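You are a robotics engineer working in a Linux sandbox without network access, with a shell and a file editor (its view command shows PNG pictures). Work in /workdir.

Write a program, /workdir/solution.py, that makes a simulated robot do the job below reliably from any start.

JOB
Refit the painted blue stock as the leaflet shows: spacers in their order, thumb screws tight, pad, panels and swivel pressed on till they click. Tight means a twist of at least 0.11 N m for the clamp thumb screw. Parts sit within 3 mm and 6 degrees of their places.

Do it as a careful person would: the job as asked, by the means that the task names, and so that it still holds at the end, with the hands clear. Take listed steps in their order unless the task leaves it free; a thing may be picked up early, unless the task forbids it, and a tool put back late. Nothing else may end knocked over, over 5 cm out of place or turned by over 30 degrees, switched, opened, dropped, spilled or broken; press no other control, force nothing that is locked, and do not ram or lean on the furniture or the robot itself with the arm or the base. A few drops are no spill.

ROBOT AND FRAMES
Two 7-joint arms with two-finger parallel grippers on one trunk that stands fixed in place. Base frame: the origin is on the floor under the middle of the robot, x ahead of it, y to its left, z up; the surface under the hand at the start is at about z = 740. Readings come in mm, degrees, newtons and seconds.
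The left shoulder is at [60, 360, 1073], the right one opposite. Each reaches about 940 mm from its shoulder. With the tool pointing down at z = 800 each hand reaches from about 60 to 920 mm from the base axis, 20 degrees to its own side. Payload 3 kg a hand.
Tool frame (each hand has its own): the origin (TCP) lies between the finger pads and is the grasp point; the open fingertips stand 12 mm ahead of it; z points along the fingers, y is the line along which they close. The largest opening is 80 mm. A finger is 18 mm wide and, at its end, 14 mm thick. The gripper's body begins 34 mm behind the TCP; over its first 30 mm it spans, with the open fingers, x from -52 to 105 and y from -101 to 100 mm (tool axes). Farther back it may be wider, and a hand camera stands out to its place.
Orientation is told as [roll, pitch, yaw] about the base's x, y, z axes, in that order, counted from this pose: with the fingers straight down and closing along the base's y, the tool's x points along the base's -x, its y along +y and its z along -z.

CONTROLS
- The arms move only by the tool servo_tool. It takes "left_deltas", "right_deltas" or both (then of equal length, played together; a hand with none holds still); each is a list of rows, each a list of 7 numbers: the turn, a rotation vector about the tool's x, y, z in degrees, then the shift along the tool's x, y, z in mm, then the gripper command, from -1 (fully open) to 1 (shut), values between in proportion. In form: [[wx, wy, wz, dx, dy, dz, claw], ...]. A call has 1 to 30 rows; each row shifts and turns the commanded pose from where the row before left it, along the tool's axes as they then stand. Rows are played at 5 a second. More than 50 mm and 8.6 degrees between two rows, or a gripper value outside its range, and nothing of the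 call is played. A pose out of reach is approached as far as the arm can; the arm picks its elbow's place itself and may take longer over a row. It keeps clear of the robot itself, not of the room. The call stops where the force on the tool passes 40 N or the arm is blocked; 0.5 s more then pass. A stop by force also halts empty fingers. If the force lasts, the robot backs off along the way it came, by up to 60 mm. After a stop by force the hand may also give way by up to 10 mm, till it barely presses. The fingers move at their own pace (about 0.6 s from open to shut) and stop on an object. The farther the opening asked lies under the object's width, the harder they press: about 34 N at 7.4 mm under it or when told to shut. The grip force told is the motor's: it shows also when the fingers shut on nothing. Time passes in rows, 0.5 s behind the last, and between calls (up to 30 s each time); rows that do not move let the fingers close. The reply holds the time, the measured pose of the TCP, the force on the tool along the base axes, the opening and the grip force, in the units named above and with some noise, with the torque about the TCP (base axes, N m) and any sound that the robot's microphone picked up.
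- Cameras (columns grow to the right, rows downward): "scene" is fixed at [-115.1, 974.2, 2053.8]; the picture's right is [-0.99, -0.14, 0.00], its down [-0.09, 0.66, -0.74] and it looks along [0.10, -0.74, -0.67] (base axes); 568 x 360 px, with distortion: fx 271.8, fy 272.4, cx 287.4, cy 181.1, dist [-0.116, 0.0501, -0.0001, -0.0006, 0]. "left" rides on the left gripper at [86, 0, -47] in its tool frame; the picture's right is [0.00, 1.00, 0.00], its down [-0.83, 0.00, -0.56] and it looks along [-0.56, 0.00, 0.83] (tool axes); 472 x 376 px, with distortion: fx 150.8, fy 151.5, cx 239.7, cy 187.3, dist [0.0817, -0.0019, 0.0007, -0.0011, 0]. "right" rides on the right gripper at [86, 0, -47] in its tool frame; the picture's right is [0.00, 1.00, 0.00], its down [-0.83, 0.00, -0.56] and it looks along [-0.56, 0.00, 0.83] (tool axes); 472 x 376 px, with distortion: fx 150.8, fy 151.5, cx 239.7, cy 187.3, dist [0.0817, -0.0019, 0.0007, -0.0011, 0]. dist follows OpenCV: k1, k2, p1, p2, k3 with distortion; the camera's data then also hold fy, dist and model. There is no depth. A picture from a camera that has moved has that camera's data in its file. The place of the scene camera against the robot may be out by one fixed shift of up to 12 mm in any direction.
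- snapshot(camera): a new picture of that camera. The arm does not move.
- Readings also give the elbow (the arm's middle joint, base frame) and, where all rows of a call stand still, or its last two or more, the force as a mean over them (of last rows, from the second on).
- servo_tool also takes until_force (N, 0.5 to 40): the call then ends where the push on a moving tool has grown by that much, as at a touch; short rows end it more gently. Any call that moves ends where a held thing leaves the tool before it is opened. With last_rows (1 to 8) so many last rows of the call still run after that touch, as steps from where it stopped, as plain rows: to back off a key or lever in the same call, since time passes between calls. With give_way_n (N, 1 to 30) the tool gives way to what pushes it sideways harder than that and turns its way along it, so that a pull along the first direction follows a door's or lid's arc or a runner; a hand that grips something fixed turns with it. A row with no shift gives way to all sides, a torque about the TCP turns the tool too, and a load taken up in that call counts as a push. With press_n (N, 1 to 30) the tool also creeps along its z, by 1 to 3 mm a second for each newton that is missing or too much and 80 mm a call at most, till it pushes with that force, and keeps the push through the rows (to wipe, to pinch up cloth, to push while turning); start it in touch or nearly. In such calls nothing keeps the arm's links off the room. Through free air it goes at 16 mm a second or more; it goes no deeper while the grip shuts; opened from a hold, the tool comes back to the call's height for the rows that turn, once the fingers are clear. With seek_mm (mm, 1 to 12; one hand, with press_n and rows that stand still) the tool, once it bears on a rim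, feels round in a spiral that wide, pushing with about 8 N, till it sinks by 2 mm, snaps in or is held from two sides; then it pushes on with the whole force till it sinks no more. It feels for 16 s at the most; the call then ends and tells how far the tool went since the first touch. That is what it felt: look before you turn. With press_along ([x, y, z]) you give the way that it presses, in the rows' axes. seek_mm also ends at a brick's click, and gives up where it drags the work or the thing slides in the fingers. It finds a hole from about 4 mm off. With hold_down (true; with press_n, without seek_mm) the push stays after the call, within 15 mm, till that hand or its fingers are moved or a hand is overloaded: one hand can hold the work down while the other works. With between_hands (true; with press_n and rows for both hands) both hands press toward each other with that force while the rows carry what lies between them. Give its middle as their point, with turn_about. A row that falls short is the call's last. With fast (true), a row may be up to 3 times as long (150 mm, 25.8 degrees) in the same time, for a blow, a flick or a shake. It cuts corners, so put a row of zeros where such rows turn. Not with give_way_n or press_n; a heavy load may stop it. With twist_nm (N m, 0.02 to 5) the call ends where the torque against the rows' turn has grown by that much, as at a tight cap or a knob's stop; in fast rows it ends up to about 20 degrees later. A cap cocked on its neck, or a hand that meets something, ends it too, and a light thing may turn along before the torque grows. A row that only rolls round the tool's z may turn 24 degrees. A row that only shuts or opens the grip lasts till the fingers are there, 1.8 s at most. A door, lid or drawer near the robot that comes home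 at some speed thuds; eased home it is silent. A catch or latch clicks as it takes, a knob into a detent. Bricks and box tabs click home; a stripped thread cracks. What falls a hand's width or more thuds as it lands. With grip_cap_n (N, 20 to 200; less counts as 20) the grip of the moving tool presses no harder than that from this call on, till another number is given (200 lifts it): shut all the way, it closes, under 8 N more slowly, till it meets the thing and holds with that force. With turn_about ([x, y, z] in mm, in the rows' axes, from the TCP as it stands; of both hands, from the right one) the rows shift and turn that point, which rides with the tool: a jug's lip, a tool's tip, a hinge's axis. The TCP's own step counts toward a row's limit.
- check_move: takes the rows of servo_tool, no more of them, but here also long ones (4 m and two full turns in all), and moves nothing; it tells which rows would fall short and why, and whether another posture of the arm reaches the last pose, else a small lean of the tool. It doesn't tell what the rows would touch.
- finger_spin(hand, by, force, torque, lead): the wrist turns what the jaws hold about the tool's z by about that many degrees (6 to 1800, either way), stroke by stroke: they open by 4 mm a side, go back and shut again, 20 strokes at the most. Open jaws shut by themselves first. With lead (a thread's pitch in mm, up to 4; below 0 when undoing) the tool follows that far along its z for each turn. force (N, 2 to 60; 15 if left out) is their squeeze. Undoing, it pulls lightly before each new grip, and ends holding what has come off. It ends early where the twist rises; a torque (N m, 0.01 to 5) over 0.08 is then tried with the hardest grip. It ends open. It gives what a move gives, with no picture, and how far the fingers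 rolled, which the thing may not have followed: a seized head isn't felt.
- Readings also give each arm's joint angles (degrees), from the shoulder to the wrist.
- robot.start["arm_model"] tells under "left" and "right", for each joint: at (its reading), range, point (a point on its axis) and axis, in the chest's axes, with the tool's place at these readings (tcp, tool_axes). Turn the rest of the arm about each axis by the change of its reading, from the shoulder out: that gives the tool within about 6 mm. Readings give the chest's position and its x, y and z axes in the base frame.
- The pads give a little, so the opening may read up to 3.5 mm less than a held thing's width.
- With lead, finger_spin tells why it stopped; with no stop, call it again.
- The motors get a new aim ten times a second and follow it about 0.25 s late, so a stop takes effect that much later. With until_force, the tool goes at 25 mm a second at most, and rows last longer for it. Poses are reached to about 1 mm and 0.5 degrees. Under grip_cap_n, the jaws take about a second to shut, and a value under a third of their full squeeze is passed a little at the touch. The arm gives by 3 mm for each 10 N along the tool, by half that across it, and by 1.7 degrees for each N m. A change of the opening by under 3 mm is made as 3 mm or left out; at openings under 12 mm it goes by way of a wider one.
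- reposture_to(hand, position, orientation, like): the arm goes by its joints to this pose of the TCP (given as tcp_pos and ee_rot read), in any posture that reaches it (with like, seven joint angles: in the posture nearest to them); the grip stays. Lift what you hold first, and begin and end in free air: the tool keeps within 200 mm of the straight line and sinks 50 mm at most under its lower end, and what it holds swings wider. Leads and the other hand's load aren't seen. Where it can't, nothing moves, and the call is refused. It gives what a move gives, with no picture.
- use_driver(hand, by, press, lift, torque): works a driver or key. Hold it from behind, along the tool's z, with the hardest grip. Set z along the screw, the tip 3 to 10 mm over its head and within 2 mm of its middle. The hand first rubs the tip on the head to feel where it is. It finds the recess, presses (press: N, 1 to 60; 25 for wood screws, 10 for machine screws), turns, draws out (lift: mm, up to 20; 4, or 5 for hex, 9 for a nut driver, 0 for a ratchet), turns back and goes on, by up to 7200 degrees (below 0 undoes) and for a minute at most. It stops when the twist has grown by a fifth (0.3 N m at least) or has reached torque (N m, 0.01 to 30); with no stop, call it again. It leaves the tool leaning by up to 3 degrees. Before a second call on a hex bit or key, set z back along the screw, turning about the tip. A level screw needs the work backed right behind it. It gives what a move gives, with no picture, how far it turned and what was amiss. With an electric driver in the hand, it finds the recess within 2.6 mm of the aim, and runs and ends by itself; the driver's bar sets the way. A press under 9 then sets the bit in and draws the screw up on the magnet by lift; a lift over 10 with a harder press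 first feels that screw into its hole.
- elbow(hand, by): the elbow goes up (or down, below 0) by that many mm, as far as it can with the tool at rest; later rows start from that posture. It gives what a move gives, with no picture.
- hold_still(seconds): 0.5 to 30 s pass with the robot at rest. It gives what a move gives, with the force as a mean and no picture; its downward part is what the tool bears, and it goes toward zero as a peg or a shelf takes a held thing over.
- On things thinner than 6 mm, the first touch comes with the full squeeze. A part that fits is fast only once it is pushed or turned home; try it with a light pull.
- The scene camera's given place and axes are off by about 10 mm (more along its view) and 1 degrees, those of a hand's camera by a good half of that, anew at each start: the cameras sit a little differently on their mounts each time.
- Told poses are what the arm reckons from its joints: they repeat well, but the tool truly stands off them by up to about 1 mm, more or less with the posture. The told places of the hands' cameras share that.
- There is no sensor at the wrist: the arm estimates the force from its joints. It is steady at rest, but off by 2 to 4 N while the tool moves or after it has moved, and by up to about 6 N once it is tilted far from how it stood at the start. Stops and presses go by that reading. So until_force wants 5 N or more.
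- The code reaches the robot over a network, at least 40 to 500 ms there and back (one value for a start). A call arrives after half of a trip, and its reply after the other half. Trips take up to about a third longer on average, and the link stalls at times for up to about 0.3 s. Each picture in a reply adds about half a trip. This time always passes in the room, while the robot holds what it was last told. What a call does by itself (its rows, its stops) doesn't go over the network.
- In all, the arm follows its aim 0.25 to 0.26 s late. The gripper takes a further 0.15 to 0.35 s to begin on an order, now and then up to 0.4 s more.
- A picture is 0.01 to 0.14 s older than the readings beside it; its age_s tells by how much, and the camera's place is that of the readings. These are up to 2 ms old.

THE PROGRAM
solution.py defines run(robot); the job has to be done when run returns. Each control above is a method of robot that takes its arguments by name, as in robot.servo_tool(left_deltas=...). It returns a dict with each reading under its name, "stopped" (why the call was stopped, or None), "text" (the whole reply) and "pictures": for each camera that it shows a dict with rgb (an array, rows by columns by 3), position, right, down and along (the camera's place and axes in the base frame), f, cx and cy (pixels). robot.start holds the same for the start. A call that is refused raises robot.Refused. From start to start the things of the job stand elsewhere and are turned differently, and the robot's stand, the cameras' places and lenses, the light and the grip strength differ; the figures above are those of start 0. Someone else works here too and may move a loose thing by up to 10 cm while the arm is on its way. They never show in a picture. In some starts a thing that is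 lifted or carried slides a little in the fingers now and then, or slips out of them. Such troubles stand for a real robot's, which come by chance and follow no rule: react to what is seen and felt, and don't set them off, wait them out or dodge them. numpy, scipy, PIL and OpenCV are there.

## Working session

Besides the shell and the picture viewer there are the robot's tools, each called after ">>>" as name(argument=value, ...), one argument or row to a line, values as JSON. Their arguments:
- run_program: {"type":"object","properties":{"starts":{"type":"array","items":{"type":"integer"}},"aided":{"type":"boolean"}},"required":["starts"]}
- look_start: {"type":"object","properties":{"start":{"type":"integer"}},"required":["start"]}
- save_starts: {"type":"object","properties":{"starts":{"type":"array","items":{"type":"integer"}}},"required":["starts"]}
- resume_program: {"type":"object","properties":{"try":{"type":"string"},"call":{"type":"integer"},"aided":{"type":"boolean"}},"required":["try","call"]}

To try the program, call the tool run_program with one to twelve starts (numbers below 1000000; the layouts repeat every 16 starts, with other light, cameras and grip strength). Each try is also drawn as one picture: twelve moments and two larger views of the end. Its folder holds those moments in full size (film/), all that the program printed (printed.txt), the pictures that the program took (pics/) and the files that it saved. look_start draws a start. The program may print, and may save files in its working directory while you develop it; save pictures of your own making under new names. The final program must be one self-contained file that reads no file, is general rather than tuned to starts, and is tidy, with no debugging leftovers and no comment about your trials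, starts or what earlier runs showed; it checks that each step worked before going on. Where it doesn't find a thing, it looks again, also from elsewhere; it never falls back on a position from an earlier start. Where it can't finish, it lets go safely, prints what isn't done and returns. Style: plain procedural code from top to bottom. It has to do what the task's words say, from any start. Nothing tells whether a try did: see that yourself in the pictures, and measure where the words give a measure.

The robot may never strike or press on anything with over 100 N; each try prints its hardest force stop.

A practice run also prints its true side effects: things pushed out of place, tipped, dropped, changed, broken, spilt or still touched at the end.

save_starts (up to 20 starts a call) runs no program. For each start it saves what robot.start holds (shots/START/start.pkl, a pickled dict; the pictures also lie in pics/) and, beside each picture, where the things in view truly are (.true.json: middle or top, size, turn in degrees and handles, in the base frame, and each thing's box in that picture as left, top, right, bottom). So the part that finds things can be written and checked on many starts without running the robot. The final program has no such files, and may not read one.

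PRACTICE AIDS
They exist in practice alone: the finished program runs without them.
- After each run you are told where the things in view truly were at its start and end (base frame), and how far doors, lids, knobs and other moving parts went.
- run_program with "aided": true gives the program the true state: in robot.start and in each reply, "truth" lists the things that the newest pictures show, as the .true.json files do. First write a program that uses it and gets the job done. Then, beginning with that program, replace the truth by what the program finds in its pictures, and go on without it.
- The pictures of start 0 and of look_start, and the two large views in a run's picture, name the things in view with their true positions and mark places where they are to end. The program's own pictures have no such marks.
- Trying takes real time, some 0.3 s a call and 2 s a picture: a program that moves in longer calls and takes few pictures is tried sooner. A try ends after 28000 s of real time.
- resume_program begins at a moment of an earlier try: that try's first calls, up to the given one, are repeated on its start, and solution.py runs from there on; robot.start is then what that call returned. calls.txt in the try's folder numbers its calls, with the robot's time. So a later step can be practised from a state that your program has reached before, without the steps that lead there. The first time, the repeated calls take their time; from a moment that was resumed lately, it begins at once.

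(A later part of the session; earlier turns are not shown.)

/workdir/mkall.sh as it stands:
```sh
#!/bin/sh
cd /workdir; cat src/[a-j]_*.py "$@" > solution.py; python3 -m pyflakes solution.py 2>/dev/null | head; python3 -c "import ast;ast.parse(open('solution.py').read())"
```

```bash
cd /workdir && cat src/i_seat.py; cat dev/trace.py; cat dev/base.py
```

```text
# ---------------------------------------------------------------- seating parts

RISE = 13.6
FINGER_EDGE = vec(-9, 0, 12.5)
SPOTS = box(np.arange(-6, 6.1, 0.25), np.arange(-6, 6.1, 0.25), (0,))[:, :2]
LATTICE = sorted((1.5 * vec(a + b / 2, b * 0.866) for a in range(-2, 3) for b in range(-2, 3)), key=np.linalg.norm)[:13]


def on_the_stock(x, y, z):
    return chain(S["stock"], (vec(x, y, z), np.eye(3)))


def likeliest_spot(tried):
    """Where the holes most likely are, from the offsets and depths tried: on their bevelled rims a part sinks a little."""
    odds = np.exp(-(SPOTS ** 2).sum(1) / 8)
    for a, b, depth in tried:
        apart = np.linalg.norm(SPOTS - (a, b), axis=1)
        sunk = max(0, depth - np.percentile([entry[2] for entry in tried[-10:]], 25))
        on_rim, on_flat = (np.exp(-3 * (sunk - expected) ** 2) for expected in (np.maximum(1.9 - 1.2 * apart, 0), 0))
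        odds *= np.clip((apart - 0.3) / 0.7, 0.05, 1) * (on_rim + 0.4 * on_flat + 0.02)
    return SPOTS[odds.argmax()]


def hop(hand, mouth, way, depth, limit):
    """Tries the held part at offsets round the tool pose at its holes' mouths, until it slips in."""
    first = S["stock"][1] @ (Y if abs(way @ S["stock"][1][:, 0]) > 0.7 else X)
    axes, tried = np.array([first, np.cross(way, first), way]), []
    for _ in range(40):
        start = mouth[0] + vec(*likeliest_spot(tried), -3.5) @ axes
        if settle(hand, start, mouth[1], guard=9, step=5) or np.linalg.norm(tool(hand)[0] - start) > 2.5:
            check_grip(hand)
            break
        feel(hand, (3.5 + depth) * way, limit)
        check_grip(hand)
        tried.append(axes @ (tool(hand)[0] - mouth[0]))
        if tried[-1][2] > 3.2:
            return
        move(hand, start, step=3)
    S["failures"].append(mouth)
    raise Trouble("the %s did not find its holes" % S["held"][hand][0])


def level(hand, pose):
    """Stands the held part on the board under this pose, which sets it level and shows its height in the fingers."""
    stand = pose[0] - RISE * Z, pose[1]
    touch_down(hand, stand)
    press(hand, -Z, 12)
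    now = chain(tool(hand), S["held"][hand][1])
    levelled = turn(heading(now[1][:, 0]) * Z)
    p = tool(hand)[0] + levelled @ now[1].T @ (now[0] - tool(hand)[0])
    S["held"][hand][1] = chain(inverse(tool(hand)), (vec(p[0], p[1], stand[0][2]), levelled))
    S["held"][hand][3] = stand
    move(hand, tool(hand)[0], step=2)


def slide_in(hand, mouth, way, depth, back):
    """Slides the held part level onto its rods or into its holes, as far as the fingers allow, and lets go."""
    level(hand, (mouth[0] - 6 * way, mouth[1]))
    hop(hand, holding_pose(hand, mouth), way, 8, 5.5)
    feel(hand, depth * way, 7, 2.5)
    shift(hand, -back * way)
    let_go(hand, 5.2, min(0, back - 2.7) * way)


def bring_pad(hand, name):
    """The rods stand out less than a finger is thick, so both hands carry the pad onto them by its ends."""
    for _ in range(5):
        mouth = on_the_stock(ROD_MIDDLE, ROD_TIPS - 13, 0)
        x, y, _ = at(inverse(mouth), S["poses"][name][0])
        if abs(x) < 6 and y > -14 and np.linalg.norm(angle_of(mouth[1].T @ S["poses"][name][1])) < 12:
            pinch_on(name, mouth)
            take_over(hand)
        else:
            fetch(hand, name)
            level(hand, (mouth[0] - 8 * mouth[1][:, 1], mouth[1]))
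            let_go(hand, 8.0)
        locate(hand, name)
        if on_stock(name, S["poses"][name]):
            return
    raise Trouble("the pad did not find the rods")


def pinch(pad):
    """Presses the shut fingers of both hands against the ends of the pad."""
    square = S["stock"][1]
    across = square[:, 0]
    turns = square @ upright(0, 0, -12), square @ turn(25 * X) @ upright(0, 0, 4)
    ends = at(pad, [(-67.5, -2, -0.5), (67.5, -2, 2.5)]) - [turns[0] @ FINGER_EDGE, turns[1] @ vec(9, 0, 7)]
    take_over("right")
    lower("right", ends[1] + 4 * across, turns[1], 0)
    lower("left", ends[0] - 4 * across, turns[0], 0)
    for _ in range(5):
        misses = ends - both_places()
        shift_both(*(np.outer((2.9, -2.9), across) + 1.2 * (misses - np.outer(misses @ across, across))), 1.0)


def creep_both(way, limit, count, together):
    """Steps on with both hands until they feel a touch: either of them, or each for itself."""
    resting = both_forces() @ way
    for _ in range(count):
        free = both_forces() @ way > resting - limit
        if not (free.all() if together else free.any()):
            break
        shift_both(*np.outer(free, 1.5 * way), 1.0)


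def pinch_on(name, mouth):
    across, way, _ = mouth[1].T
    stand = mouth[0] - 8 * way - RISE * Z
    pinch(S["poses"][name])
    ends = at(S["poses"][name], [-67.5 * X, 67.5 * X])
    settle_both(both_places() + np.outer((stand - ends) @ way, way), across)
    creep_both(-Z, 2.5, 14, False)
    grips = both_places() - stand
    grips -= across * ((grips @ across).mean() + 0.4)
    for a, b in LATTICE:
        settle_both(grips + mouth[0] - 3 * way + a * across + b * Z, across)
        creep_both(way, 4.0, 10, True)
        depths = (both_places() - grips - mouth[0]) @ way
        if depths.min() > 6:
            break
        grips += way * np.clip(depths.min() - 1, 0, 1.5)
        shift_both(-6 * way, -6 * way)
    else:
        settle_both(grips + stand + RISE * Z, across)
        settle_both(grips + stand, across)
    S["poses"][name] = (both_places() - grips).mean(0), mouth[1]
    shift_both(-16 * across - 2 * way, 16 * across - 2 * way, 2.0)
    for hand in HANDS:
        take_pose_as_aim(hand)
        shift(hand, 70 * Z - 10 * SIDE[hand] * across, step=15)


def drop_in(hand, name):
    """Puts the held screw, panel or swivel into its holes in the top of the stock."""
    maps, depth = margin_maps(name), 14.0 if PARTS[name]["kind"] == "screw" else 8.0
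    for _ in range(2):
        grip_pose, points = inverse(S["held"][hand][1]), hand_points(opening(hand), opening(hand) + 12)
        ways = [pose for _, pose in deliveries(maps, hand, name, grip_pose, points) if reachable(hand, [pose])][:1]
        if not ways:
            raise Trouble("the %s sits too askew in the fingers" % name)
        goal = chain(ways[0], S["held"][hand][1])
        travel(hand, *ways[0])
        shift(hand, 0.0, rest=1)
        look_in_hand(hand)
        if np.linalg.norm(angle_of(holding_pose(hand, goal)[1] @ ways[0][1].T)) < 4:
            break
    p, R = holding_pose(hand, goal)
    hop(hand, (p + depth * Z, R), -Z, 10, 7.0)
    if name == "swivel":
        click_home(hand, name, -Z, (12, 18, 24, 30))
        move(hand, tool(hand)[0], step=2)
    let_go(hand)


def click_home(hand, name, way, forces):
    """Presses ever harder until the part clicks; the last push goes on to where the arm stops by itself."""
    for newtons in forces:
        if not S["clicks"]:
            press(hand, way, newtons)
    if not S["clicks"]:
        move(hand, S["command"][hand][0] + 4 * way, step=0.5, rest=3)
    if S["clicks"]:
        S["fast"].add(name)


def easy_turn(hand, p):
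    """An upright tool rotation at this place that leaves the wrist in the middle of its range."""
    return upright(heading(from_shoulder(hand, (p, DOWN))) + SIDE[hand] * np.mean(WRIST_RANGE))


def reach_behind(hand, point, way):
    """Sets the edge of the fingers a little behind a point that is to be pushed along way."""
    R = turn(10 * np.cross(way, Z)) @ upright(heading(way))
    lower(hand, point - 8 * way - R @ FINGER_EDGE, R, 0)


def back_out(hand, way):
    move(hand, tool(hand)[0] - 10 * way, step=4)
    shift(hand, 50 * Z, step=15)


def push_plate(hand, name):
    way = S["stock"][1][:, 1]
    gap = (seat(name)[0] - S["poses"][name][0]) @ way
    reach_behind(hand, seat(name)[0] - (gap + PARTS[name]["thickness"] / 2 + 3) * way, way)
    feel(hand, (gap + 20) * way, 8, 2.5)
    if name in SPACERS:
        return back_out(hand, way)
    lower("left", at(S["stock"], vec(-6, 17.5, 38.5)), upright(), 0)
    feel("left", -12 * Z)
    press("left", -Z, 25, hold_down=True)
    click_home(hand, name, way, (16, 24, 30))
    back_out(hand, way)
    take_pose_as_aim("left")
    shift("left", 50 * Z, step=15)
    park("left")


def push_cheek_rest(hand, name):
    """Pushes with sloping fingers under its back, which lift it over the stock's supports, and notes where it ends."""
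    way, heel = S["stock"][1][:, 0], at(seat(name), vec(-12.3, 0, -11.5))
    short = (seat(name)[0] - S["poses"][name][0]) @ way
    R = turn(30 * np.cross(way, Z)) @ upright(heading(-way))
    lower(hand, heel - (short + 12) * way - R @ vec(9, 0, 3), R, 60)
    for rise in (0, 3, -3, 4):
        shift(hand, rise * Z + min(rise, 0) * way, step=1.0)
        feel(hand, (short + 20) * way, 7, 2.5)
        short = ((heel - tool(hand)[0]) @ R[:, 0] - 9) / (way @ R[:, 0])
        if short < 3:
            break
    S["poses"][name] = seat(name)[0] - short * way, S["stock"][1]
    move(hand, tool(hand)[0] - 6 * way, step=3)
    back_out(hand, way)


def press_on_top(hand, name):
    top = at(seat(name), vec(0, 0, PARTS[name]["points"][:, 2].max() + 12.5))
    lower(hand, top + 11 * Z, easy_turn(hand, top), 0)
    feel(hand, -16 * Z, 6)
    click_home(hand, name, -Z, (14, 22, 26, 30))
    move(hand, top + 20 * Z, step=5)


def tighten(hand, name):
    p = seat(name)[0] + 8.5 * Z
    R = easy_turn(hand, p)
    lower(hand, p, R, 42)
    for _ in range(7):
        stopped = call("finger_spin", hand=hand, by=720, lead=1.0, force=15, torque=0.2)["stopped"]
        take_pose_as_aim(hand)
        if stopped:
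            break
        settle(hand, p, R)
    if stopped and "torque" in stopped:
        S["fast"].add(name)
    shift(hand, 30 * Z, step=10)


import pickle, time, traceback
np.set_printoptions(suppress=True, precision=1, linewidth=220)
DBG = dict(n=0, truth=[], t0=time.time(), calls=0)
LOG = open('log.txt', 'a')
def log(*a):
    print('%4d %5.0f' % (DBG['calls'], S['reply']['time_s']), *a, file=LOG); LOG.flush()
KEY = {'white spacer': 'white butt', 'grey spacer': 'grey butt', 'orange spacer': 'orange butt', 'recoil pad': 'recoil', 'cheek rest': 'cheek', SCREWS[0]: 'screw', SCREWS[1]: 'screw', 'carbon panel': 'carbon', 'rubber panel': 'rubber', 'swivel': 'swivel'}
def true_of(key, near):
    T = [t for t in DBG['truth'] if key in t['name']]
    return min(T, key=lambda t: np.linalg.norm(t['centre'] - near)) if T else None
def versus(name, pose):
    P = PARTS[name]['points']; c = at(pose, (P.min(0) + P.max(0)) / 2); t = true_of(KEY[name], c)
    s = 'at %s yaw %.1f tilt %.1f' % (on_bench(pose[0]), heading(pose[1][:, 0]), np.degrees(np.arccos(np.clip(pose[1][2, 2], -1, 1))))
    return s + (' | err %s true yaw %s tilt %s' % (c - t['centre'], t['yaw'], t['tilt']) if t else '')
class Counting:
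    def __init__(s, r): s.r = r; s.start = r.start; s.Refused = r.Refused
    def __getattr__(s, n):
        def f(**k):
            if n == 'servo_tool' and SLIP and len(k) == 1 and not DBG.get('busy'):
                key = list(k)[0]; hand = key[:-7]; rows = k[key]
                if hand in S['held'] and np.abs(np.array(rows)[:, 3:6]).sum() > 20:
                    name = S['held'][hand][0]; rng = DBG.setdefault('rng', np.random.default_rng(int(abs(s.start['left_tcp_pos'][0]) * 10) + SLIP[0]))
                    left = DBG.setdefault('slip', {}).setdefault(name, [int(rng.integers(1, 9)) if rng.random() < SLIP[1] else 10000])
                    if 0 <= left[0] < len(rows):
                        i = left[0]; left[0] = -1; DBG['busy'] = True
                        loose_ = 1 - (opening(hand) + 5) / 40
                        new = rows[:max(i - 1, 0)] + [r[:6] + [loose_] for r in (rows[max(i - 1, 0):] + [[0.0] * 6] * 4)[:4]]
                        f(**{key: new[-30:]}); r = f(**{key: [[0.0] * 6 + [1.0]] * 4}); DBG['busy'] = False
                        log('  INJECTED SLIP', name, 'near', on_bench(r[hand + '_tcp_pos']))
                        return dict(r, stopped='a held thing left the tool')
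                    if left[0] >= 0: left[0] -= len(rows)
            DBG['calls'] += 1; r = getattr(s.r, n)(**k)
            if r.get('truth') is not None and n == 'snapshot':
                t = r['truth']; DBG['truth'] = t['things'] if isinstance(t, dict) else t
            if SPY and n == 'servo_tool' and SPY[0] <= DBG['calls'] <= SPY[1]:
                q = s.r.snapshot(camera=SPY[2]); t = q['truth']; t = t['things'] if isinstance(t, dict) else t
                log('        spy', on_bench(r[SPY[2] + '_tcp_pos']), r[SPY[2] + '_ee_rot'], r[SPY[2] + '_grip_width'], r[SPY[2] + '_ft_force'], [(x['name'][:6], on_bench(x['centre']), x['yaw'], x['tilt']) for x in t if any(k in x['name'] for k in SPY[3:])])
            if SPY and DBG['calls'] > SPY[1]: raise SystemExit
            if n not in ('snapshot', 'check_move'):
                for l in r['text'].split('\n'):
                    if l.startswith(('heard', 'fingers rolled')): log('     ', l)
                if r['stopped'] and 'changed by' not in r['stopped']: log('      STOP', r['stopped'][:150])
            elif n == 'check_move' and not r['text'].startswith('every'): DBG.get('last') != r['text'][:60] and not DBG.update(last=r['text'][:60]) and log('      unreachable', r['text'][r['text'].find('fall short') + 10:][:110].replace('\n', ' '))
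            return r
        return f
def wrapf(fn, after=None, before=None):
    orig = globals()[fn]
    def f(*a, **k):
        if before: before(*a, **k)
        r = orig(*a, **k)
        if after: after(r, *a, **k)
        return r
    globals()[fn] = f
def state(): return {k: v for k, v in S.items() if k != 'robot'}
def snap_after(v, hand):
    DBG['n'] += 1; v['id'] = DBG['n']
def bf(r, name, guesses, views):
    near = np.linalg.norm(eye(views[0])[0] - r[0][0]) < 200 and len(views) <= 3
    if near or r[1] > 0.1: log('   fit' if near else '   far', name, 'score %.2f' % r[1], versus(name, r[0]), 'pics', [v.get('id') for v in views][:1])
    if near: pickle.dump(dict(name=name, guesses=guesses, views=[slim(v) for v in views], S=state(), result=r, truth=DBG['truth']), open('fit%03d.pkl' % views[0]['id'], 'wb'))
def slim(v): return dict(v, maps={}, rgb=np.round(v['rgb']).astype(np.uint8))
def stock_after(r, *a):
    t = true_of('butt stock', S['stock'][0])
    log('   stock', on_bench(S['stock'][0]), 'yaw %.1f' % heading(S['stock'][1][:, 0]), ('err %s yaw %s' % (S['stock'][0] - t['centre'], t['yaw'] + 90)) if t else '')
def inhand_before(hand): DBG['h0'] = S['held'][hand][1]
def inhand_after(r, hand):
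    name, held = S['held'][hand][:2]
    if PARTS[name]['kind'] == 'plate': return
    log('   inhand', name, 'shift', held[0] - DBG['h0'][0], 'turn', angle_of(held[1] @ DBG['h0'][1].T), 'w', opening(hand), versus(name, chain(tool(hand), held)), 'pic', DBG['n'])
    pickle.dump(dict(name=name, views=[slim(DBG['view'])], before=DBG['h0'], S=state(), result=held, truth=DBG['truth']), open('hand%03d.pkl' % DBG['n'], 'wb'))
def gdesc(g, pose): 
    R = chain(pose, g['pose'])[1]
    return 'cost %.1f lean %s yaw %.0f at %s cant %s' % (g['cost'], lean_and_yaw(R)[0][:2], lean_and_yaw(R)[1], g['pose'][0], g.get('cant'))
wrapf('snap', lambda v, h: (snap_after(v, h), DBG.update(view=v)))
wrapf('best_fit', bf)
wrapf('refit_stock', stock_after)
wrapf('calibrate', lambda r, h: (log('calibrated', h, S['mount'][h], S['white'][h]), stock_after(r)))
wrapf('look_in_hand', inhand_after, inhand_before)
wrapf('spot_leaflet', lambda r, v: (log('   leaflet', on_bench(r[0][0]), '%.1f score %.2f' % (heading(r[0][1][:, 0]), r[1])), pickle.dump(dict(views=[slim(x) for x in v], S=state()), open('survey%03d.pkl' % DBG['n'], 'wb'))))
wrapf('pick', lambda r, h, n, g: log('   picked w', opening(h)), lambda h, n, g: log('  pick', h, n, gdesc(g, S['poses'][n])))
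wrapf('carry', None, lambda h, n, g, p: log('  carry', n, 'to', on_bench(p[0]), 'yaw %.0f' % heading(p[1][:, 1])))
wrapf('nudge', None, lambda h, n, s, by, a: log('  nudge', n, 'from', on_bench(s[0]), lean_and_yaw(s[1]), 'by', by))
wrapf('feel', lambda r, h, by, *a, **k: log('     feel', h, by, 'went %.1f' % r, 'at', on_bench(tool(h)[0]), 'F', force(h), 'stop' if S['reply']['stopped'] else ''))
wrapf('press', lambda r, h, w, n, **k: log('     press', h, n, 'at', on_bench(tool(h)[0]), 'F', force(h)))
wrapf('creep_both', lambda r, l, rr, *a: log('     creep', l, 'L', on_bench(tool('left')[0]), force('left'), 'R', on_bench(tool('right')[0]), force('right')))
wrapf('pinch', lambda r, p: log('     pinched L', on_bench(tool('left')[0]), force('left'), 'R', on_bench(tool('right')[0]), force('right')))
wrapf('forget_missing', lambda r, v, n: r and log('   MISSING', [x for x in n if x not in S['poses']]))
def checkpoint(name):
    DBG['tries'] = DBG.get('tries', []) + [name]
    if DBG['tries'].count(name) > MAXTRY: raise SystemExit
    log('PART', name, 'real %.0f' % (time.time() - DBG['t0']))
    pickle.dump(state(), open('state%04d.pkl' % DBG['calls'], 'wb'))
wrapf('refit', lambda r, n: log('  home' if r else '  NOT HOME', n), checkpoint)
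wrapf('withdraw', None, lambda: log('TROUBLE', traceback.format_exc().strip().split('\n')[-1], [f.name for f in traceback.extract_tb(__import__('sys').exc_info()[2])][1:]))
def move_after(r, hand, p, *a, **k):
    miss = tool(hand)[0] - np.asarray(p, float)
    if not r and np.linalg.norm(miss) > 2.5 and k.get('step', 45) != 0.5: log('      SHORT', hand, miss, 'at', tool(hand)[0], S['reply'][hand + '_ee_rot'], 'J', S['reply'][hand + '_joint angles'], 'F', force(hand))
wrapf('move', move_after)
wrapf('grip', lambda r, h, j: j == 0 and log('    shut on', r, 'miss', tool(h)[0] - S['aim'][h][0], 'F', force(h), 'J', S['reply'][h + '_joint angles']))
wrapf('survey', None, lambda: log('  survey'))
_run = run
RESUME = None
SPY = EXP = None
MAXTRY = 4
UPSET = set()
SLIP = None
wrapf('recover', None, lambda n: log('  recover', n))
wrapf('pass_on', lambda r, *a: log('  passed', S['reply']['left_joint angles'], S['reply']['right_joint angles']), lambda h, g, p: log('  pass_on', h, 'taker at', g['pose'][0], 'z', g['pose'][1][:, 2], 'to', on_bench(p[0])))
def spy(hand, *keys):
    q = S['robot'].snapshot(camera=hand); r = S['reply']
    log('        spy', [(x['name'][:6], on_bench(x['centre']).tolist().__repr__() and np.round(on_bench(x['centre']), 1).tolist(), x['yaw'], x['tilt']) for x in DBG['truth'] if any(k in x['name'] for k in keys)])
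#OPT
def run(robot):
    global prepare, ORDER, RESUME
    if isinstance(RESUME, list):
        RESUME = ['/workdir/runs/%s.pkl' % r for r in RESUME]
        RESUME = min(RESUME, key=lambda f: abs((lambda d: d.get('S', d))(pickle.load(open(f, 'rb')))['reply']['time_s'] - robot.start['time_s']))
    if RESUME:
        st = pickle.load(open(RESUME, 'rb')); DBG['calls'] = int(RESUME[-8:-4]) if 'state' in RESUME else 0
        if 'S' in st:
            st['S']['poses'][st['name']] = st['result'][0]; st = st['S']
        if EXP:
            S.update(st, robot=Counting(robot)); return EXP()
        def prepare():
            S.update(st); S.setdefault('failures', []); S.setdefault('stale', False); S.setdefault('upset', set()); S['upset'] |= UPSET; return True
        ORDER = [n for n in ORDER if n not in st['done']]
        if 'left_tcp_pos' not in robot.start: robot.start.update(st['reply'])
    _run(Counting(robot))
    log('END real %.0f' % (time.time() - DBG['t0']))
    S['robot'].snapshot(camera='left'); st = true_of('butt stock', S['stock'][0])
    if st:
        for n in ORDER:
            P = PARTS[n]['points']; R = turn((st['yaw'] + 90) * Z); want = np.array(st['centre']) + R @ (vec(*PARTS[n]['seat']) + (P.min(0) + P.max(0)) / 2)
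            t = true_of(KEY[n], want)
            if t: log('FINAL', n, t['centre'] - want, 'yaw', t['yaw'] - st['yaw'], 'tilt', t['tilt'])
import pickle, glob, sys, time
from PIL import Image, ImageDraw
for f in sorted(glob.glob('/workdir/src/[a-j]_*.py')):
    exec(compile(open(f).read(), f, 'exec'))
np.set_printoptions(suppress=True, precision=2, linewidth=200)
RUNS = {int(d.split('start')[-1]): d for d in sorted(glob.glob('/workdir/runs/03[34]_start*'))}
def lv(f):
    p = pickle.load(open(f, 'rb'))
    return view_of(p, p['hand'], tool=p['tool'], jaws=p['w'], truth=p['truth'], raw=p['rgb'], name=f.split('/')[-1][:-4])
def lvs(s, pat): return [lv(f) for f in sorted(glob.glob(RUNS[s] + '/' + pat + '.pkl'))]
def tr(v, name):
    t = v['truth'] or []
    if isinstance(t, dict): t = t['things']
    return [x for x in t if name in x['name']]
def fresh():
    S['mount'] = {c: np.zeros(6) for c in ('left', 'right', 'scene')}; S['white'] = {c: vec(136, 125, 110) for c in ('left', 'right', 'scene')}
fresh()
def overlay(v, things, scale=3, crop=None, mask=None, g=0.7):
    im = Image.fromarray((255 * (v['raw'] / 255.) ** g).astype(np.uint8)); im = im.resize((im.width * scale, im.height * scale), Image.BICUBIC)
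    d = ImageDraw.Draw(im); m = covered(v) if mask is None else mask; alluv = []
    for shape, pose in things:
        p, uv, n = contour(v, shape, pose, m)
        alluv += list(uv)
        for (u, w) in (uv + 0.5) * scale - 0.5: d.rectangle([u - .5, w - .5, u + .5, w + .5], fill=(255, 255, 0))
    if crop:
        c = ((np.min(alluv, 0) + np.max(alluv, 0)) / 2 if alluv else vec(236, 188)) * scale
        im = im.crop((int(c[0] - crop[0] / 2), int(c[1] - crop[1] / 2), int(c[0] + crop[0] / 2), int(c[1] + crop[1] / 2)))
    return im
def sheet(ims, cols, out='/workdir/v/a.png', labels=None):
    w, h = max(i.width for i in ims), max(i.height for i in ims)
    W = Image.new('RGB', (w * cols, h * ((len(ims) + cols - 1) // cols)))
    for i, im in enumerate(ims):
        W.paste(im, (i % cols * w, i // cols * h))
        if labels: ImageDraw.Draw(W).text((i % cols * w + 3, i // cols * h + 3), str(labels[i]), fill=(0, 255, 0))
    W.save(out)
def flat(vs, o, u, w, a0, a1, b0, b1, res=0.25, grid=10, g=0.6, mode='median'):
    o, u, w = map(np.array, (o, u, w))
    a, b = np.meshgrid(np.arange(a0, a1, res), np.arange(b0, b1, res)); P = o + a[..., None] * u + b[..., None] * w
    ims = []
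    for v in vs:
        uv = project(v, P).astype(np.float32)
        im = cv2.remap(v['raw'], uv, None, cv2.INTER_CUBIC).astype(float); im[sample(covered(v), uv, 1) > 0] = np.nan; ims.append(im)
    return ims
def gridim(im, a0, a1, b0, b1, res, grid=10, g=0.6):
    im = Image.fromarray((255 * (np.nan_to_num(im).clip(0, 255) / 255.) ** g).astype(np.uint8)); d = ImageDraw.Draw(im)
    A = range(-(-a0 // grid) * grid, a1 + 1, grid)
    for b in range(-(-b0 // grid) * grid, b1 + 1, grid):
        d.text((0, (b - b0) / res - 5), str(b), fill=(255, 255, 0))
        for a in A:
            x, y = (a - a0) / res, (b - b0) / res; d.line([x - 1, y, x + 1, y], fill=(255, 0, 0)); d.line([x, y - 1, x, y + 1], fill=(255, 0, 0))
    for a in A: d.text(((a - a0) / res - 8, 0), str(a), fill=(255, 255, 0))
    return im

CAL = pickle.load(open('/workdir/dev/cal2.pkl', 'rb'))[1]
def setup(s):
    fresh()
    for h in HANDS: S['mount'][h] = CAL[s, h][0]
    S['stock'] = CAL[s, 'left'][1]
    S['bench'] = (S['stock'][0] * vec(1, 1, 0), turn(heading(S['stock'][1][:, 0]) * Z))
    for h in HANDS: S['white'][h] = board_colour(lvs(s, 'over_%s*' % h))
    S['poses'] = {n: bench(p['home'], turn(90 * Z) if n == 'swivel' else np.eye(3)) for n, p in PARTS.items() if 'home' in p}

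def rundir(s): return sorted(glob.glob('/workdir/runs/*_start%s' % s))[-1]
def load(f):
    S.update(failures=[], surveys=0, upset=set())
    d = pickle.load(open(f, 'rb')); S.update(d['S'])
    for v in d['views']: v['raw'] = v['rgb']; v['rgb'] = v['rgb'].astype(np.float32)
    return d
def fingers_on(im, v, scale):
    m = cv2.resize(covered(v), None, fx=scale, fy=scale, interpolation=cv2.INTER_NEAREST); e = m - cv2.erode(m, np.ones((3, 3), np.uint8))
    a = np.array(im); a[e > 0] = (255, 0, 0); return Image.fromarray(a)
```

```bash
cd /workdir && ./mkall.sh && wc -l solution.py && cat src/f_plan.py
```

```text
2039 solution.py


# ---------------------------------------------------------------- keeping clear

CELL = 2.0
LOOSE_TOP = 791.0
WRIST_RANGE = (-195.0, 100.0)
ELBOW_UP = [-20.0, -17.0, 0.0, 149.0, 0.0, 48.0, -20.0]
REACH, STEEPEST, UPPER_ARM, FOREARM = 808.0, 54.0, 326.6, 392.8
MEETING = vec(500, 0, 960)
BUTT_ZONE = box((-200, 125), (-268, -160), (BOARD,))
COMB_ZONE = box((-240, -40), (-150, 0), (BOARD,))


def enter(heights, piece):
    """Raises a height map to the top of a convex piece given in the bench frame."""
    hull = cv2.convexHull(((piece[:, :2] - CORNER) / CELL).astype(np.float32))
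    layer = cv2.fillConvexPoly(np.zeros_like(heights), np.round(hull * 8).astype(np.int32), piece[:, 2].max(), shift=3)
    np.maximum(heights, layer, out=heights)


def height_map(*left_out):
    heights = np.full((EXTENT[::-1] / CELL).astype(int), TABLE, np.float32)
    fixed = [(dict(pieces=[WORK_BOARD, *FIXTURES, *NEIGHBOUR]), S["bench"]), (dict(pieces=LEAFLET), S["leaflet"])]
    for shape, pose in fixed + standing(*left_out):
        for piece in shape["pieces"]:
            enter(heights, on_bench(at(pose, piece)))
    return heights


def widened(heights, margin):
    size = 2 * round(margin / CELL) + 1
    return cv2.dilate(heights, cv2.getStructuringElement(cv2.MORPH_ELLIPSE, (size, size)))


def margin_maps(*left_out):
    """Height maps from roomy to tight, each with the cost of needing it."""
    heights = height_map(*left_out)
    return [(widened(heights, 8), 0.0), (widened(heights, 4), 3.0), (widened(heights, 2), 7.0), (heights, 14.0)]


def under(heights, pose, points):
    """The map's values under points that ride on a pose, and the points' own heights."""
    local = at(chain(inverse(S["bench"]), pose), points)
    cells = np.clip(np.round((local[:, :2] - CORNER) / CELL), 0, EXTENT / CELL - 1).astype(int)
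    return heights[cells[:, 1], cells[:, 0]], local[:, 2]


def clearance(heights, pose, points):
    below, own = under(heights, pose, points)
    return (own - below).min()


def from_shoulder(hand, pose):
    return at(pose, vec(0, 0, -215)) - vec(60, 360 * SIDE[hand], 1073)


def wrist_angle(hand, pose, yaw):
    """Rough reading of the last joint for a pose whose yaw is counted without wrapping."""
    return SIDE[hand] * (yaw - heading(from_shoulder(hand, pose)))


def unwrapped_yaw(hand, pose, near=np.mean(WRIST_RANGE)):
    yaw = lean_and_yaw(pose[1])[1]
    return min((yaw - 360, yaw, yaw + 360), key=lambda y: abs(wrist_angle(hand, pose, y) - near))


def wrist_bend(hand, pose):
    """Reading of the sixth joint with the arm in the plane of the tool's z, and the wrist's distance from the shoulder."""
    flange = from_shoulder(hand, pose)
    along = flange @ pose[1][:, 2] + 8
    across = math.sqrt(max(flange @ flange - (along - 8) ** 2, 0)) - 88
    span = math.hypot(along, across)
    corner = math.acos(np.clip((FOREARM ** 2 + span ** 2 - UPPER_ARM ** 2) / (2 * FOREARM * span), -1, 1))
    return math.degrees(math.atan2(across, along) - corner) - 12.1, span


def strain(hand, pose):
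    """Cost of a tool pose for the arm: infinite where it is likely out of reach."""
    lean = math.degrees(math.acos(np.clip(-pose[1][2, 2], -1, 1)))
    reach = np.linalg.norm(from_shoulder(hand, pose))
    bend, span = wrist_bend(hand, pose)
    if lean > STEEPEST or reach > REACH or bend < -26 or span < 225:
        return math.inf
    wrist = wrist_angle(hand, pose, unwrapped_yaw(hand, pose))
    spare = min(wrist - WRIST_RANGE[0], WRIST_RANGE[1] - wrist)
    if spare < 0:
        return math.inf
    return lean / 12 + max(0, reach - 760) / 10 + max(0, 60 - spare) / 15 + max(0, -bend) / 6


def awkwardness(maps, hand, pose, points):
    """Cost of a tool pose among the things on the bench: infinite where the hand does not fit."""
    cost = strain(hand, pose)
    if cost == math.inf or clearance(maps[-1][0], pose, points) < 0.7:
        return math.inf
    cost += 12 * sum(np.linalg.norm(pose[0] - p) < 10 and np.abs(np.diag(R.T @ pose[1])).min() > 0.97 for p, R in S["failures"])
    return cost + next(extra for heights, extra in maps if clearance(heights, pose, points) >= 0.7)


def route(hand, start, yaw, end):
    """Poses from start, whose unwrapped yaw is given, to end, with the wrist turning its free way."""
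    turned = unwrapped_yaw(hand, end) - yaw
    leans = lean_and_yaw(start[1])[0], lean_and_yaw(end[1])[0]
    count = max(1, math.ceil(abs(turned) / 40))
    return [(start[0] + share * (end[0] - start[0]),
             upright(yaw + share * turned, *(leans[0] + share * (leans[1] - leans[0]))[:2]))
            for share in np.arange(count + 1) / count]


def present_yaw(hand):
    return unwrapped_yaw(hand, S["command"][hand], S["reply"][hand + "_joint angles"][6])


def free_height(hand, poses, jaws):
    """Height of the TCP at which the hand and its load pass over everything along these poses."""
    heights = np.maximum(widened(height_map(), 14), LOOSE_TOP)
    points = hand_points(jaws, S["jaws"][hand])
    if hand in S["held"]:
        name, held = S["held"][hand][:2]
        points = np.vstack([points, at(held, PARTS[name]["hull"])])
    between = list(poses)
    for a, b in zip(poses, poses[1:]):
        count = math.ceil(np.linalg.norm(b[0] - a[0]) / 20) + 3
        between += [(a[0] + (b[0] - a[0]) * i / count, turn(angle_of(b[1] @ a[1].T) * i / count) @ a[1]) for i in range(count)]
    return max(pose[0][2] + 12 - clearance(heights, pose, points) for pose in between)


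def raised(pose, height):
    return vec(*pose[0][:2], max(pose[0][2], height)), pose[1]


def reachable(hand, poses):
    """Asks the robot whether the arm can visit these poses in turn, coming from above."""
    path, yaw = [S["command"][hand]], present_yaw(hand)
    for pose in poses:
        path += route(hand, raised(path[-1], 860), yaw, raised(pose, 860)) + [pose]
        yaw = unwrapped_yaw(hand, pose)
    rows = [r for a, b in zip(path, path[1:]) for r in rows_between(hand, a, b, 300.0, 60.0)]
    return S["robot"].check_move(**{hand + "_deltas": rows[:30]})["text"].startswith("every row")


def travel(hand, p, R, jaws=None):
    """Goes through the free air over the bench to a pose, or to the lowest safe place above it."""
    end = (np.asarray(p, float), R)
    jaws = S["jaws"][hand] if jaws is None else jaws
    pace = 25.0 if hand in S["held"] else 45.0
    across = route(hand, S["command"][hand], present_yaw(hand), end)
    height = free_height(hand, across, jaws)
    across, end = [raised(pose, height) for pose in across], raised(end, free_height(hand, [end], jaws))
    stopped = across[0][0][2] > tool(hand)[0][2] + 2 and move(hand, across[0][0], S["command"][hand][1], step=pace)
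    stopped = stopped or move(hand, across[-1][0], R, jaws, pace, via=across[1:-1])
    if not stopped and np.linalg.norm(tool(hand)[0] - end[0]) > 2:
        stopped = move(hand, *end, step=pace)
    if stopped:
        check_grip(hand)
        raise Trouble("the %s arm was stopped on its way" % hand)
    if np.linalg.norm(tool(hand)[0] - end[0]) > 4 or np.linalg.norm(angle_of(R.T @ tool(hand)[1])) > 3:
        raise Trouble("the %s arm does not reach" % hand)


def lower(hand, p, R, jaws=None):
    """Travels to above a pose and sinks to it, ready to stop at a touch."""
    travel(hand, p, R, jaws)
    if settle(hand, p, R, guard=9, step=5):
        raise Trouble("the %s hand met something on its way down" % hand)


def twist(hand):
    """How far the upper arm is turned round. It wanders over many moves, and brings the elbow near the trunk."""
    return abs(S["reply"][hand + "_joint angles"][2])


def park(hand):
    """Takes a hand to its own side, with the elbow up. An arm that is too wound up for that goes by its joints."""
    place = [450.0, 500.0 * SIDE[hand], 1000.0]
    if np.linalg.norm(tool(hand)[0] - place) > 10:
        with contextlib.suppress(Trouble):
            travel(hand, place, upright())
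    if np.linalg.norm(tool(hand)[0] - place) > 10:
        take_pose_as_aim(hand)
        shift(hand, max(0.0, 980 - tool(hand)[0][2]) * Z, step=20)
    elif twist(hand) < 15:
        return
    with contextlib.suppress(S["robot"].Refused):
        call("reposture_to", hand=hand, position=place, orientation=[0.0, 0.0, 0.0], like=ELBOW_UP)
    take_pose_as_aim(hand)
    if np.linalg.norm(tool(hand)[0] - place) > 10:
        raise Trouble("the %s arm does not get out of the way" % hand)


def take_over(hand):
    """Gives one hand the bench to itself."""
    park(other(hand))
    if twist(hand) > 70:
        park(hand)


# ---------------------------------------------------------------- choosing grips

def twins(name, pose):
    """The poses in which a symmetric part looks the same."""
    return [pose] + [(pose[0], pose[1] @ spin) for spin in PARTS[name]["spins"]]


def grasps(name):
    """Ways to hold a part: the tool's pose in the part's axes, the hand's points, a cost, and whether it suits the seat."""
    shape = PARTS[name]
    if "grasps" not in shape:
        shape["grasps"] = []
        screw = shape["kind"] == "screw"
        cants = (0, -7, 7, -14, 14) if shape["kind"] == "panel" else (0,)
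        angles = np.arange(-180, 180, 7.5) if screw else np.arange(-45, 46, 7.5)
        spares = (19, 12) if shape["kind"] in ("plate", "cheek") else (14, 8)
        for (across, centre, width, cost), spare in itertools.product(shape["grips"], spares):
            points, by_faces = hand_points(width + spare, width), across[2] > 0.5
            down, backs = (np.cross(across, Y), (19.5,)) if by_faces else (-Z, (-2, 0, 2, 4, 6))
            for side, angle, cant, back in itertools.product((1, -1), angles, cants, backs):
                y = side * across
                z = turn(-angle * y) @ down
                R = np.c_[np.cross(y, z), y, z] @ turn(cant * X)
                pose = (centre - back * R[:, 2], R)
                shallow = back + width / 2 * math.sin(math.radians(abs(cant)))
                risk = 0 if screw else abs(angle) / 6 + 3 * max(0, shallow - 4)
                if (screw or shallow <= 6) and at(inverse(pose), shape["points"])[:, 2].min() > -31:
                    shape["grasps"].append(dict(
                        pose=pose, width=width, jaws=width + spare, points=points, cant=cant,
                        cost=cost + abs(back) + abs(cant) / 2 + risk + 1.5 * (spares[0] - spare),
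                        final=shape["angles"][0] <= angle <= shape["angles"][1] and abs(cant) < 10 and not by_faces))
    return shape["grasps"]


def rescue_grasps(name):
    """Ways to take up a part that has fallen over."""
    found = []
    for (across, down, centre, width), side, spare in itertools.product(FALLEN[name]["grips"], (1, -1), (14, 8)):
        y, points = side * across, hand_points(width + spare, width)
        for angle, back in itertools.product(range(-45, 46, 15), (0, 2, 4)):
            z = turn(-angle * y) @ down
            pose = (centre - back * z, np.c_[np.cross(y, z), y, z])
            if at(inverse(pose), PARTS[name]["points"])[:, 2].min() > -31:
                found.append(dict(pose=pose, width=width, jaws=width + spare, points=points,
                                  cost=abs(angle) / 10 + back + 1.5 * (14 - spare), style=(*centre, *y, angle)))
    return found


def ranked(maps, hand, pose, choices):
    """The grasps that can be taken on a part in this pose, as (cost, grasp), the cheapest first."""
    costs = []
    for grasp in choices:
        tool_pose = chain(pose, grasp["pose"])
        if abs(tool_pose[1][2, 1]) < 0.5 and tool_pose[1][2, 2] < -0.5:
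            costs.append((grasp["cost"] + awkwardness(maps, hand, tool_pose, grasp["points"]), grasp))
    return sorted((entry for entry in costs if entry[0] < math.inf), key=lambda entry: entry[0])


def deliveries(maps, hand, name, grip_pose, points):
    """For a part held thus, the tool poses that put it into its seat, as (cost, pose), the cheapest first."""
    costs = []
    for p, R in twins(name, seat(name)):
        tool_pose = chain((p, R), grip_pose)
        letting_go = tool_pose[0] + S["stock"][1] @ PARTS[name]["clear"], tool_pose[1]
        costs.append((awkwardness(maps, hand, letting_go, points), tool_pose))
    return sorted((entry for entry in costs if entry[0] < math.inf), key=lambda entry: entry[0])


def final_grasps(maps, hand, name):
    """The grasps with which a part can be put into its seat, each with the best tool pose there."""
    found = [(grasp, deliveries(maps, hand, name, grasp["pose"], grasp["points"])) for grasp in grasps(name) if grasp["final"]]
    return [dict(grasp, cost=grasp["cost"] + ways[0][0], delivery=ways[0][1]) for grasp, ways in found if ways]


def direct_grasp(hand, name):
    maps, pose = margin_maps(name), S["poses"][name]
    for cost, grasp in ranked(maps, hand, pose, final_grasps(maps, hand, name))[:12]:
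        if reachable(hand, [chain(pose, grasp["pose"]), grasp["delivery"]]):
            return grasp
    return None


def free_floor(heights, name):
    """For each cell, how far it is from anything but bare board outside the zones where the hands have yet to work."""
    taken = heights.copy()
    for zone in zones_to_keep(name):
        enter(taken, zone + Z)
    return cv2.distanceTransform((taken == BOARD).astype(np.uint8), cv2.DIST_L2, 3) * CELL


def zones_to_keep(name):
    butt = [BUTT_ZONE] if "recoil pad" not in S["done"] else []
    return butt + ([COMB_ZONE] if name != "cheek rest" and SCREWS[1] not in S["done"] else [])


def parkings(hand, name, choices, away):
    """Pairs of one of these grasps and a free place on the board from which the part can be taken straight to its seat."""
    shape, pose, maps = PARTS[name], S["poses"][name], margin_maps(name)
    second, floor = final_grasps(margin_maps(*loose()), hand, name), free_floor(maps[-1][0], name)
    rest = shape.get("rest", np.eye(3))
    height = BOARD - (shape["points"] @ rest.T)[:, 2].min()
    places = []
    for x, y, yaw in itertools.product(range(-180, 100, 20), range(-480, 350, 25), range(0, 360, 45)):
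        place = bench(vec(x, y, height), turn(yaw * Z) @ rest)
        distance = np.linalg.norm(place[0] - pose[0])
        may_roll_off = shape["kind"] == "screw" and from_the_edge(place[0]) < 30
        if distance >= away and not may_roll_off and under(floor, place, shape["hull"])[0].min() > 8:
            places.append(((distance + np.linalg.norm(place[0] - seat(name)[0])) / 80, place))
    plans = []
    for cost, place in sorted(places, key=lambda entry: entry[0])[:300 if choices else 0]:
        onward = ranked(maps, hand, place, second)
        for there, grasp in ranked(maps, hand, place, choices)[:1] if onward else ():
            plans.append((cost + there + onward[0][0], grasp, place))
        if len(plans) >= 40:
            break
    return [plan[1:] for plan in sorted(plans, key=lambda plan: plan[0])[:12]]


def relocation(hand, name, away):
    """A grasp that can be taken on a part, and a free place to carry it to; None if there is none."""
    pose = S["poses"][name]
    choices = [dict(grasp, cost=cost) for cost, grasp in ranked(margin_maps(name), hand, pose, grasps(name))[:60]]
    for grasp, place in parkings(hand, name, choices, away):
        if reachable(hand, [chain(pose, grasp["pose"]), chain(place, grasp["pose"])]):
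            return grasp, place
    return None


def swept(grasp):
    """Points of a hand on its way to a grasp, in the part's axes, and the room that each of them needs."""
    points = np.vstack([grasp["points"] - back * Z for back in (0, 10, 25)])
    return at(grasp["pose"], points), np.tile(np.where(grasp["points"][:, 2] > -30, 1.8, 7.0), 3)


def meeting(poses):
    """For the two tools' poses in a part's axes: the part's pose in the air that suits both arms best, with its cost."""
    left, right = (poses[hand][1][:, 2] for hand in HANDS)
    spread = math.degrees(math.acos(np.clip(left @ right, -1, 1)))
    best = (math.inf, None)
    for swing in (0, 30, -30) if 80 < spread < 151 else ():
        across, up = unit(right - left), -unit(left + right)
        place = MEETING, turn(swing * Z) @ np.array([np.cross(across, up), across, up])
        tools = {hand: chain(place, poses[hand]) for hand in HANDS}
        wrists = [abs(wrist_angle(hand, pose, unwrapped_yaw(hand, pose)) + 15) for hand, pose in tools.items()]
        cost = spread / 15 + abs(swing) / 15 + sum(wrists) / 40
        if max(wrists) < 110 and cost < best[0]:
            best = cost, place
    return best


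def offers(giver, name, wanted):
    """Those wanted grasps that the other hand can take while the giver holds up a fallen part, with what that needs."""
    styles, pairs, found = set(), [], []
    for cost, given in ranked(margin_maps(name), giver, S["poses"][name], rescue_grasps(name)):
        if given["style"] not in styles:
            styles.add(given["style"])
            points, room = swept(given)
            tree = cKDTree(points)
            for grasp in wanted:
                more, place = meeting({giver: given["pose"], other(giver): grasp["pose"]})
                if place:
                    pairs.append((tree, room, dict(grasp, cost=cost + more + grasp["cost"], given=given, meeting=place)))
    for tree, room, grasp in sorted(pairs, key=lambda pair: pair[2]["cost"]):
        points, needed = swept(grasp)
        gaps, nearest = tree.query(points, distance_upper_bound=15)
        if (gaps > needed + room[nearest % len(room)]).all():
            found.append(grasp)
        if len(found) >= 100:
            break
    return found


def rescue(giver, name):
    """An offer that both arms can do, and where the other hand then puts the part; None if there is none.

    The swivel, which stands up only in a hole, goes straight to its seat.
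    """
    taker, pose = other(giver), S["poses"][name]
    if name == "swivel":
        found = offers(giver, name, final_grasps(margin_maps(name), taker, name))[:12]
        plans = [(grasp, chain(grasp["delivery"], inverse(grasp["pose"]))) for grasp in found]
    else:
        plans = parkings(taker, name, offers(giver, name, sorted(grasps(name), key=lambda grasp: grasp["cost"])[:250]), 0.0)
    for grasp, place in plans:
        if (reachable(giver, [chain(where, grasp["given"]["pose"]) for where in (pose, grasp["meeting"])])
                and reachable(taker, [chain(where, grasp["pose"]) for where in (grasp["meeting"], place)])):
            return grasp, place
    return None


def on_its_lugs(name, pose):
    """The pose that a panel which has tipped onto a long edge has once it is level again; else the pose itself."""
    p, R = pose
    foot = p - 8 * R[:, 2]
    tipped = name == "carbon panel" and abs(R[2, 0]) > 0.25 and foot[2] < floor_under(foot) + 3
    return (vec(foot[0], foot[1], floor_under(foot) + 8), turn(heading(R[:, 0]) * Z)) if tipped else pose


def cramped(maps, name, pose):
    return clearance(maps[2][0], pose, PARTS[name]["points"]) < -3


def cheapest_stroke(hand, plans):
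    """Of (cost, tool pose, shift, the part's pose afterwards), the cheapest that the arm can do, without its cost."""
    for _, pose, by, after in sorted((plan for plan in plans if plan[0] < math.inf), key=lambda plan: plan[0])[:12]:
        if reachable(hand, [pose, (pose[0] + by, pose[1])]):
            return pose, by, after
    return None


def levelling_stroke(hand, name):
    """A slanting stroke of the shut fingertips that presses a tipped panel's raised edge down."""
    maps, normal = margin_maps(name), S["poses"][name][1][:, 2]
    level = on_its_lugs(name, S["poses"][name])
    if normal @ level[1][:, 2] > 0.99 or cramped(maps, name, level) or not ranked(maps, hand, level, grasps(name)):
        return None
    uphill = -unit(normal * vec(1, 1, 0))
    end, by = level[0] + 6 * uphill + 20.2 * Z, 18 * uphill - 10 * Z
    turns = [upright(heading(uphill) + yaw) for yaw in range(0, 360, 90)]
    return cheapest_stroke(hand, [(awkwardness(maps, hand, (end, R), hand_points(0)), (end - by, R), by, level) for R in turns])


def free_run(heights, name, way):
    """The lengths, in steps of 10 mm, by which a part can slide along a way without running into anything."""
    (p, R), hull, lengths = S["poses"][name], PARTS[name]["hull"], []
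    allowed = np.maximum(*under(heights, (p, R), hull)) + 1
    for length in range(10, 260, 10):
        x, y, _ = on_bench(p + length * way)
        if (under(heights, (p + length * way, R), hull)[0] > allowed).any() or min(x - TABLE_FRONT, y - TABLE_END) < 40:
            break
        lengths.append(length)
    return lengths


def pushing_stroke(hand, name):
    """A level stroke of the shut fingertips that pushes a part to where the fingers can get at it, or further still."""
    def prospect(by):
        after = on_its_lugs(name, (p + by, R))
        onward = ranked(maps[:2], hand, after, choices)
        return onward[0][0] / 4 + 20 * cramped(maps, name, after) if onward else math.inf

    (p, R), maps, plans = S["poses"][name], margin_maps(name), []
    choices = rescue_grasps(name) if has_fallen(name, (p, R)) else grasps(name)[::3]
    edge = heading(R[:, np.abs(R[2, :2]).argmin()])
    lenient = cv2.erode(maps[-1][0], np.ones((3, 3), np.uint8))
    for angle in range(0, 360, 15):
        way = S["bench"][1] @ turn(angle * Z) @ X
        lengths = free_run(lenient, name, way)
        enough = next((length for length in lengths[:2] + lengths[2::3] if prospect(length * way) < math.inf), None)
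        if enough is None:
            continue
        oblique = abs(math.sin(math.radians(2 * (heading(way) - edge)))) * (name not in SCREWS)
        costs = {length: prospect(length * way) + 35 * oblique + enough / 15 - (length - enough) / 5
                 for length in lengths if -30 < length - enough <= 30}
        for cost, pose, run in pushers(maps, hand, at((p, R), PARTS[name]["pieces"][0]), way, max(costs) + 10):
            more, length = min(((costs[length], length) for length in costs if length < run), default=(math.inf, 0))
            plans.append((cost + more, pose, (length + 10) * way, (p + length * way, R)))
    return cheapest_stroke(hand, plans)


def pushers(maps, hand, body, way, most):
    """Tool poses with the shut fingertips low behind a body, as (cost, pose, how far they can go along a way)."""
    points, middle, found = hand_points(0), body.mean(0), []
    along = (body - middle) @ way
    behind, rear = middle + (along.min() - 5) * way, body[along < along.min() + 2]
    highest = min(max(middle[2], rear[:, 2].mean() - 3), body[:, 2].max() - 4)
    for yaw, skew, roll, pitch in itertools.product(range(0, 360, 90), (0, 14, -14), (0, 12, -12), (0, 7, 11, -7, -16)):
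        R = upright(heading(way) + yaw + skew, roll, pitch)
        tips = points[points[:, 2] > 14.5 - np.ptp(body[:, 2])] @ R.T
        for aside in (0, 6, -6):
            p = behind + aside * np.cross(way, Z) - (tips @ way).max() * way - 10 * R[:, 2]
            p[2] = highest - tips[:, 2].min()
            rooms = (clearance(maps[-1][0], (p + length * way, R), points) - 1.5 for length in range(0, most + 1, 10))
            rooms = list(itertools.takewhile(lambda room: room > 0, rooms))
            if len(rooms) > 2:
                low, run = p - min(rooms) * Z, 10 * (len(rooms) - 1)
                cost = max(awkwardness(maps, hand, (low + share * run * way, R), points) for share in (0, 0.5, 1))
                found.append((cost + abs(aside) / 2 + abs(skew) / 3, (low, R), run))
    return found
```

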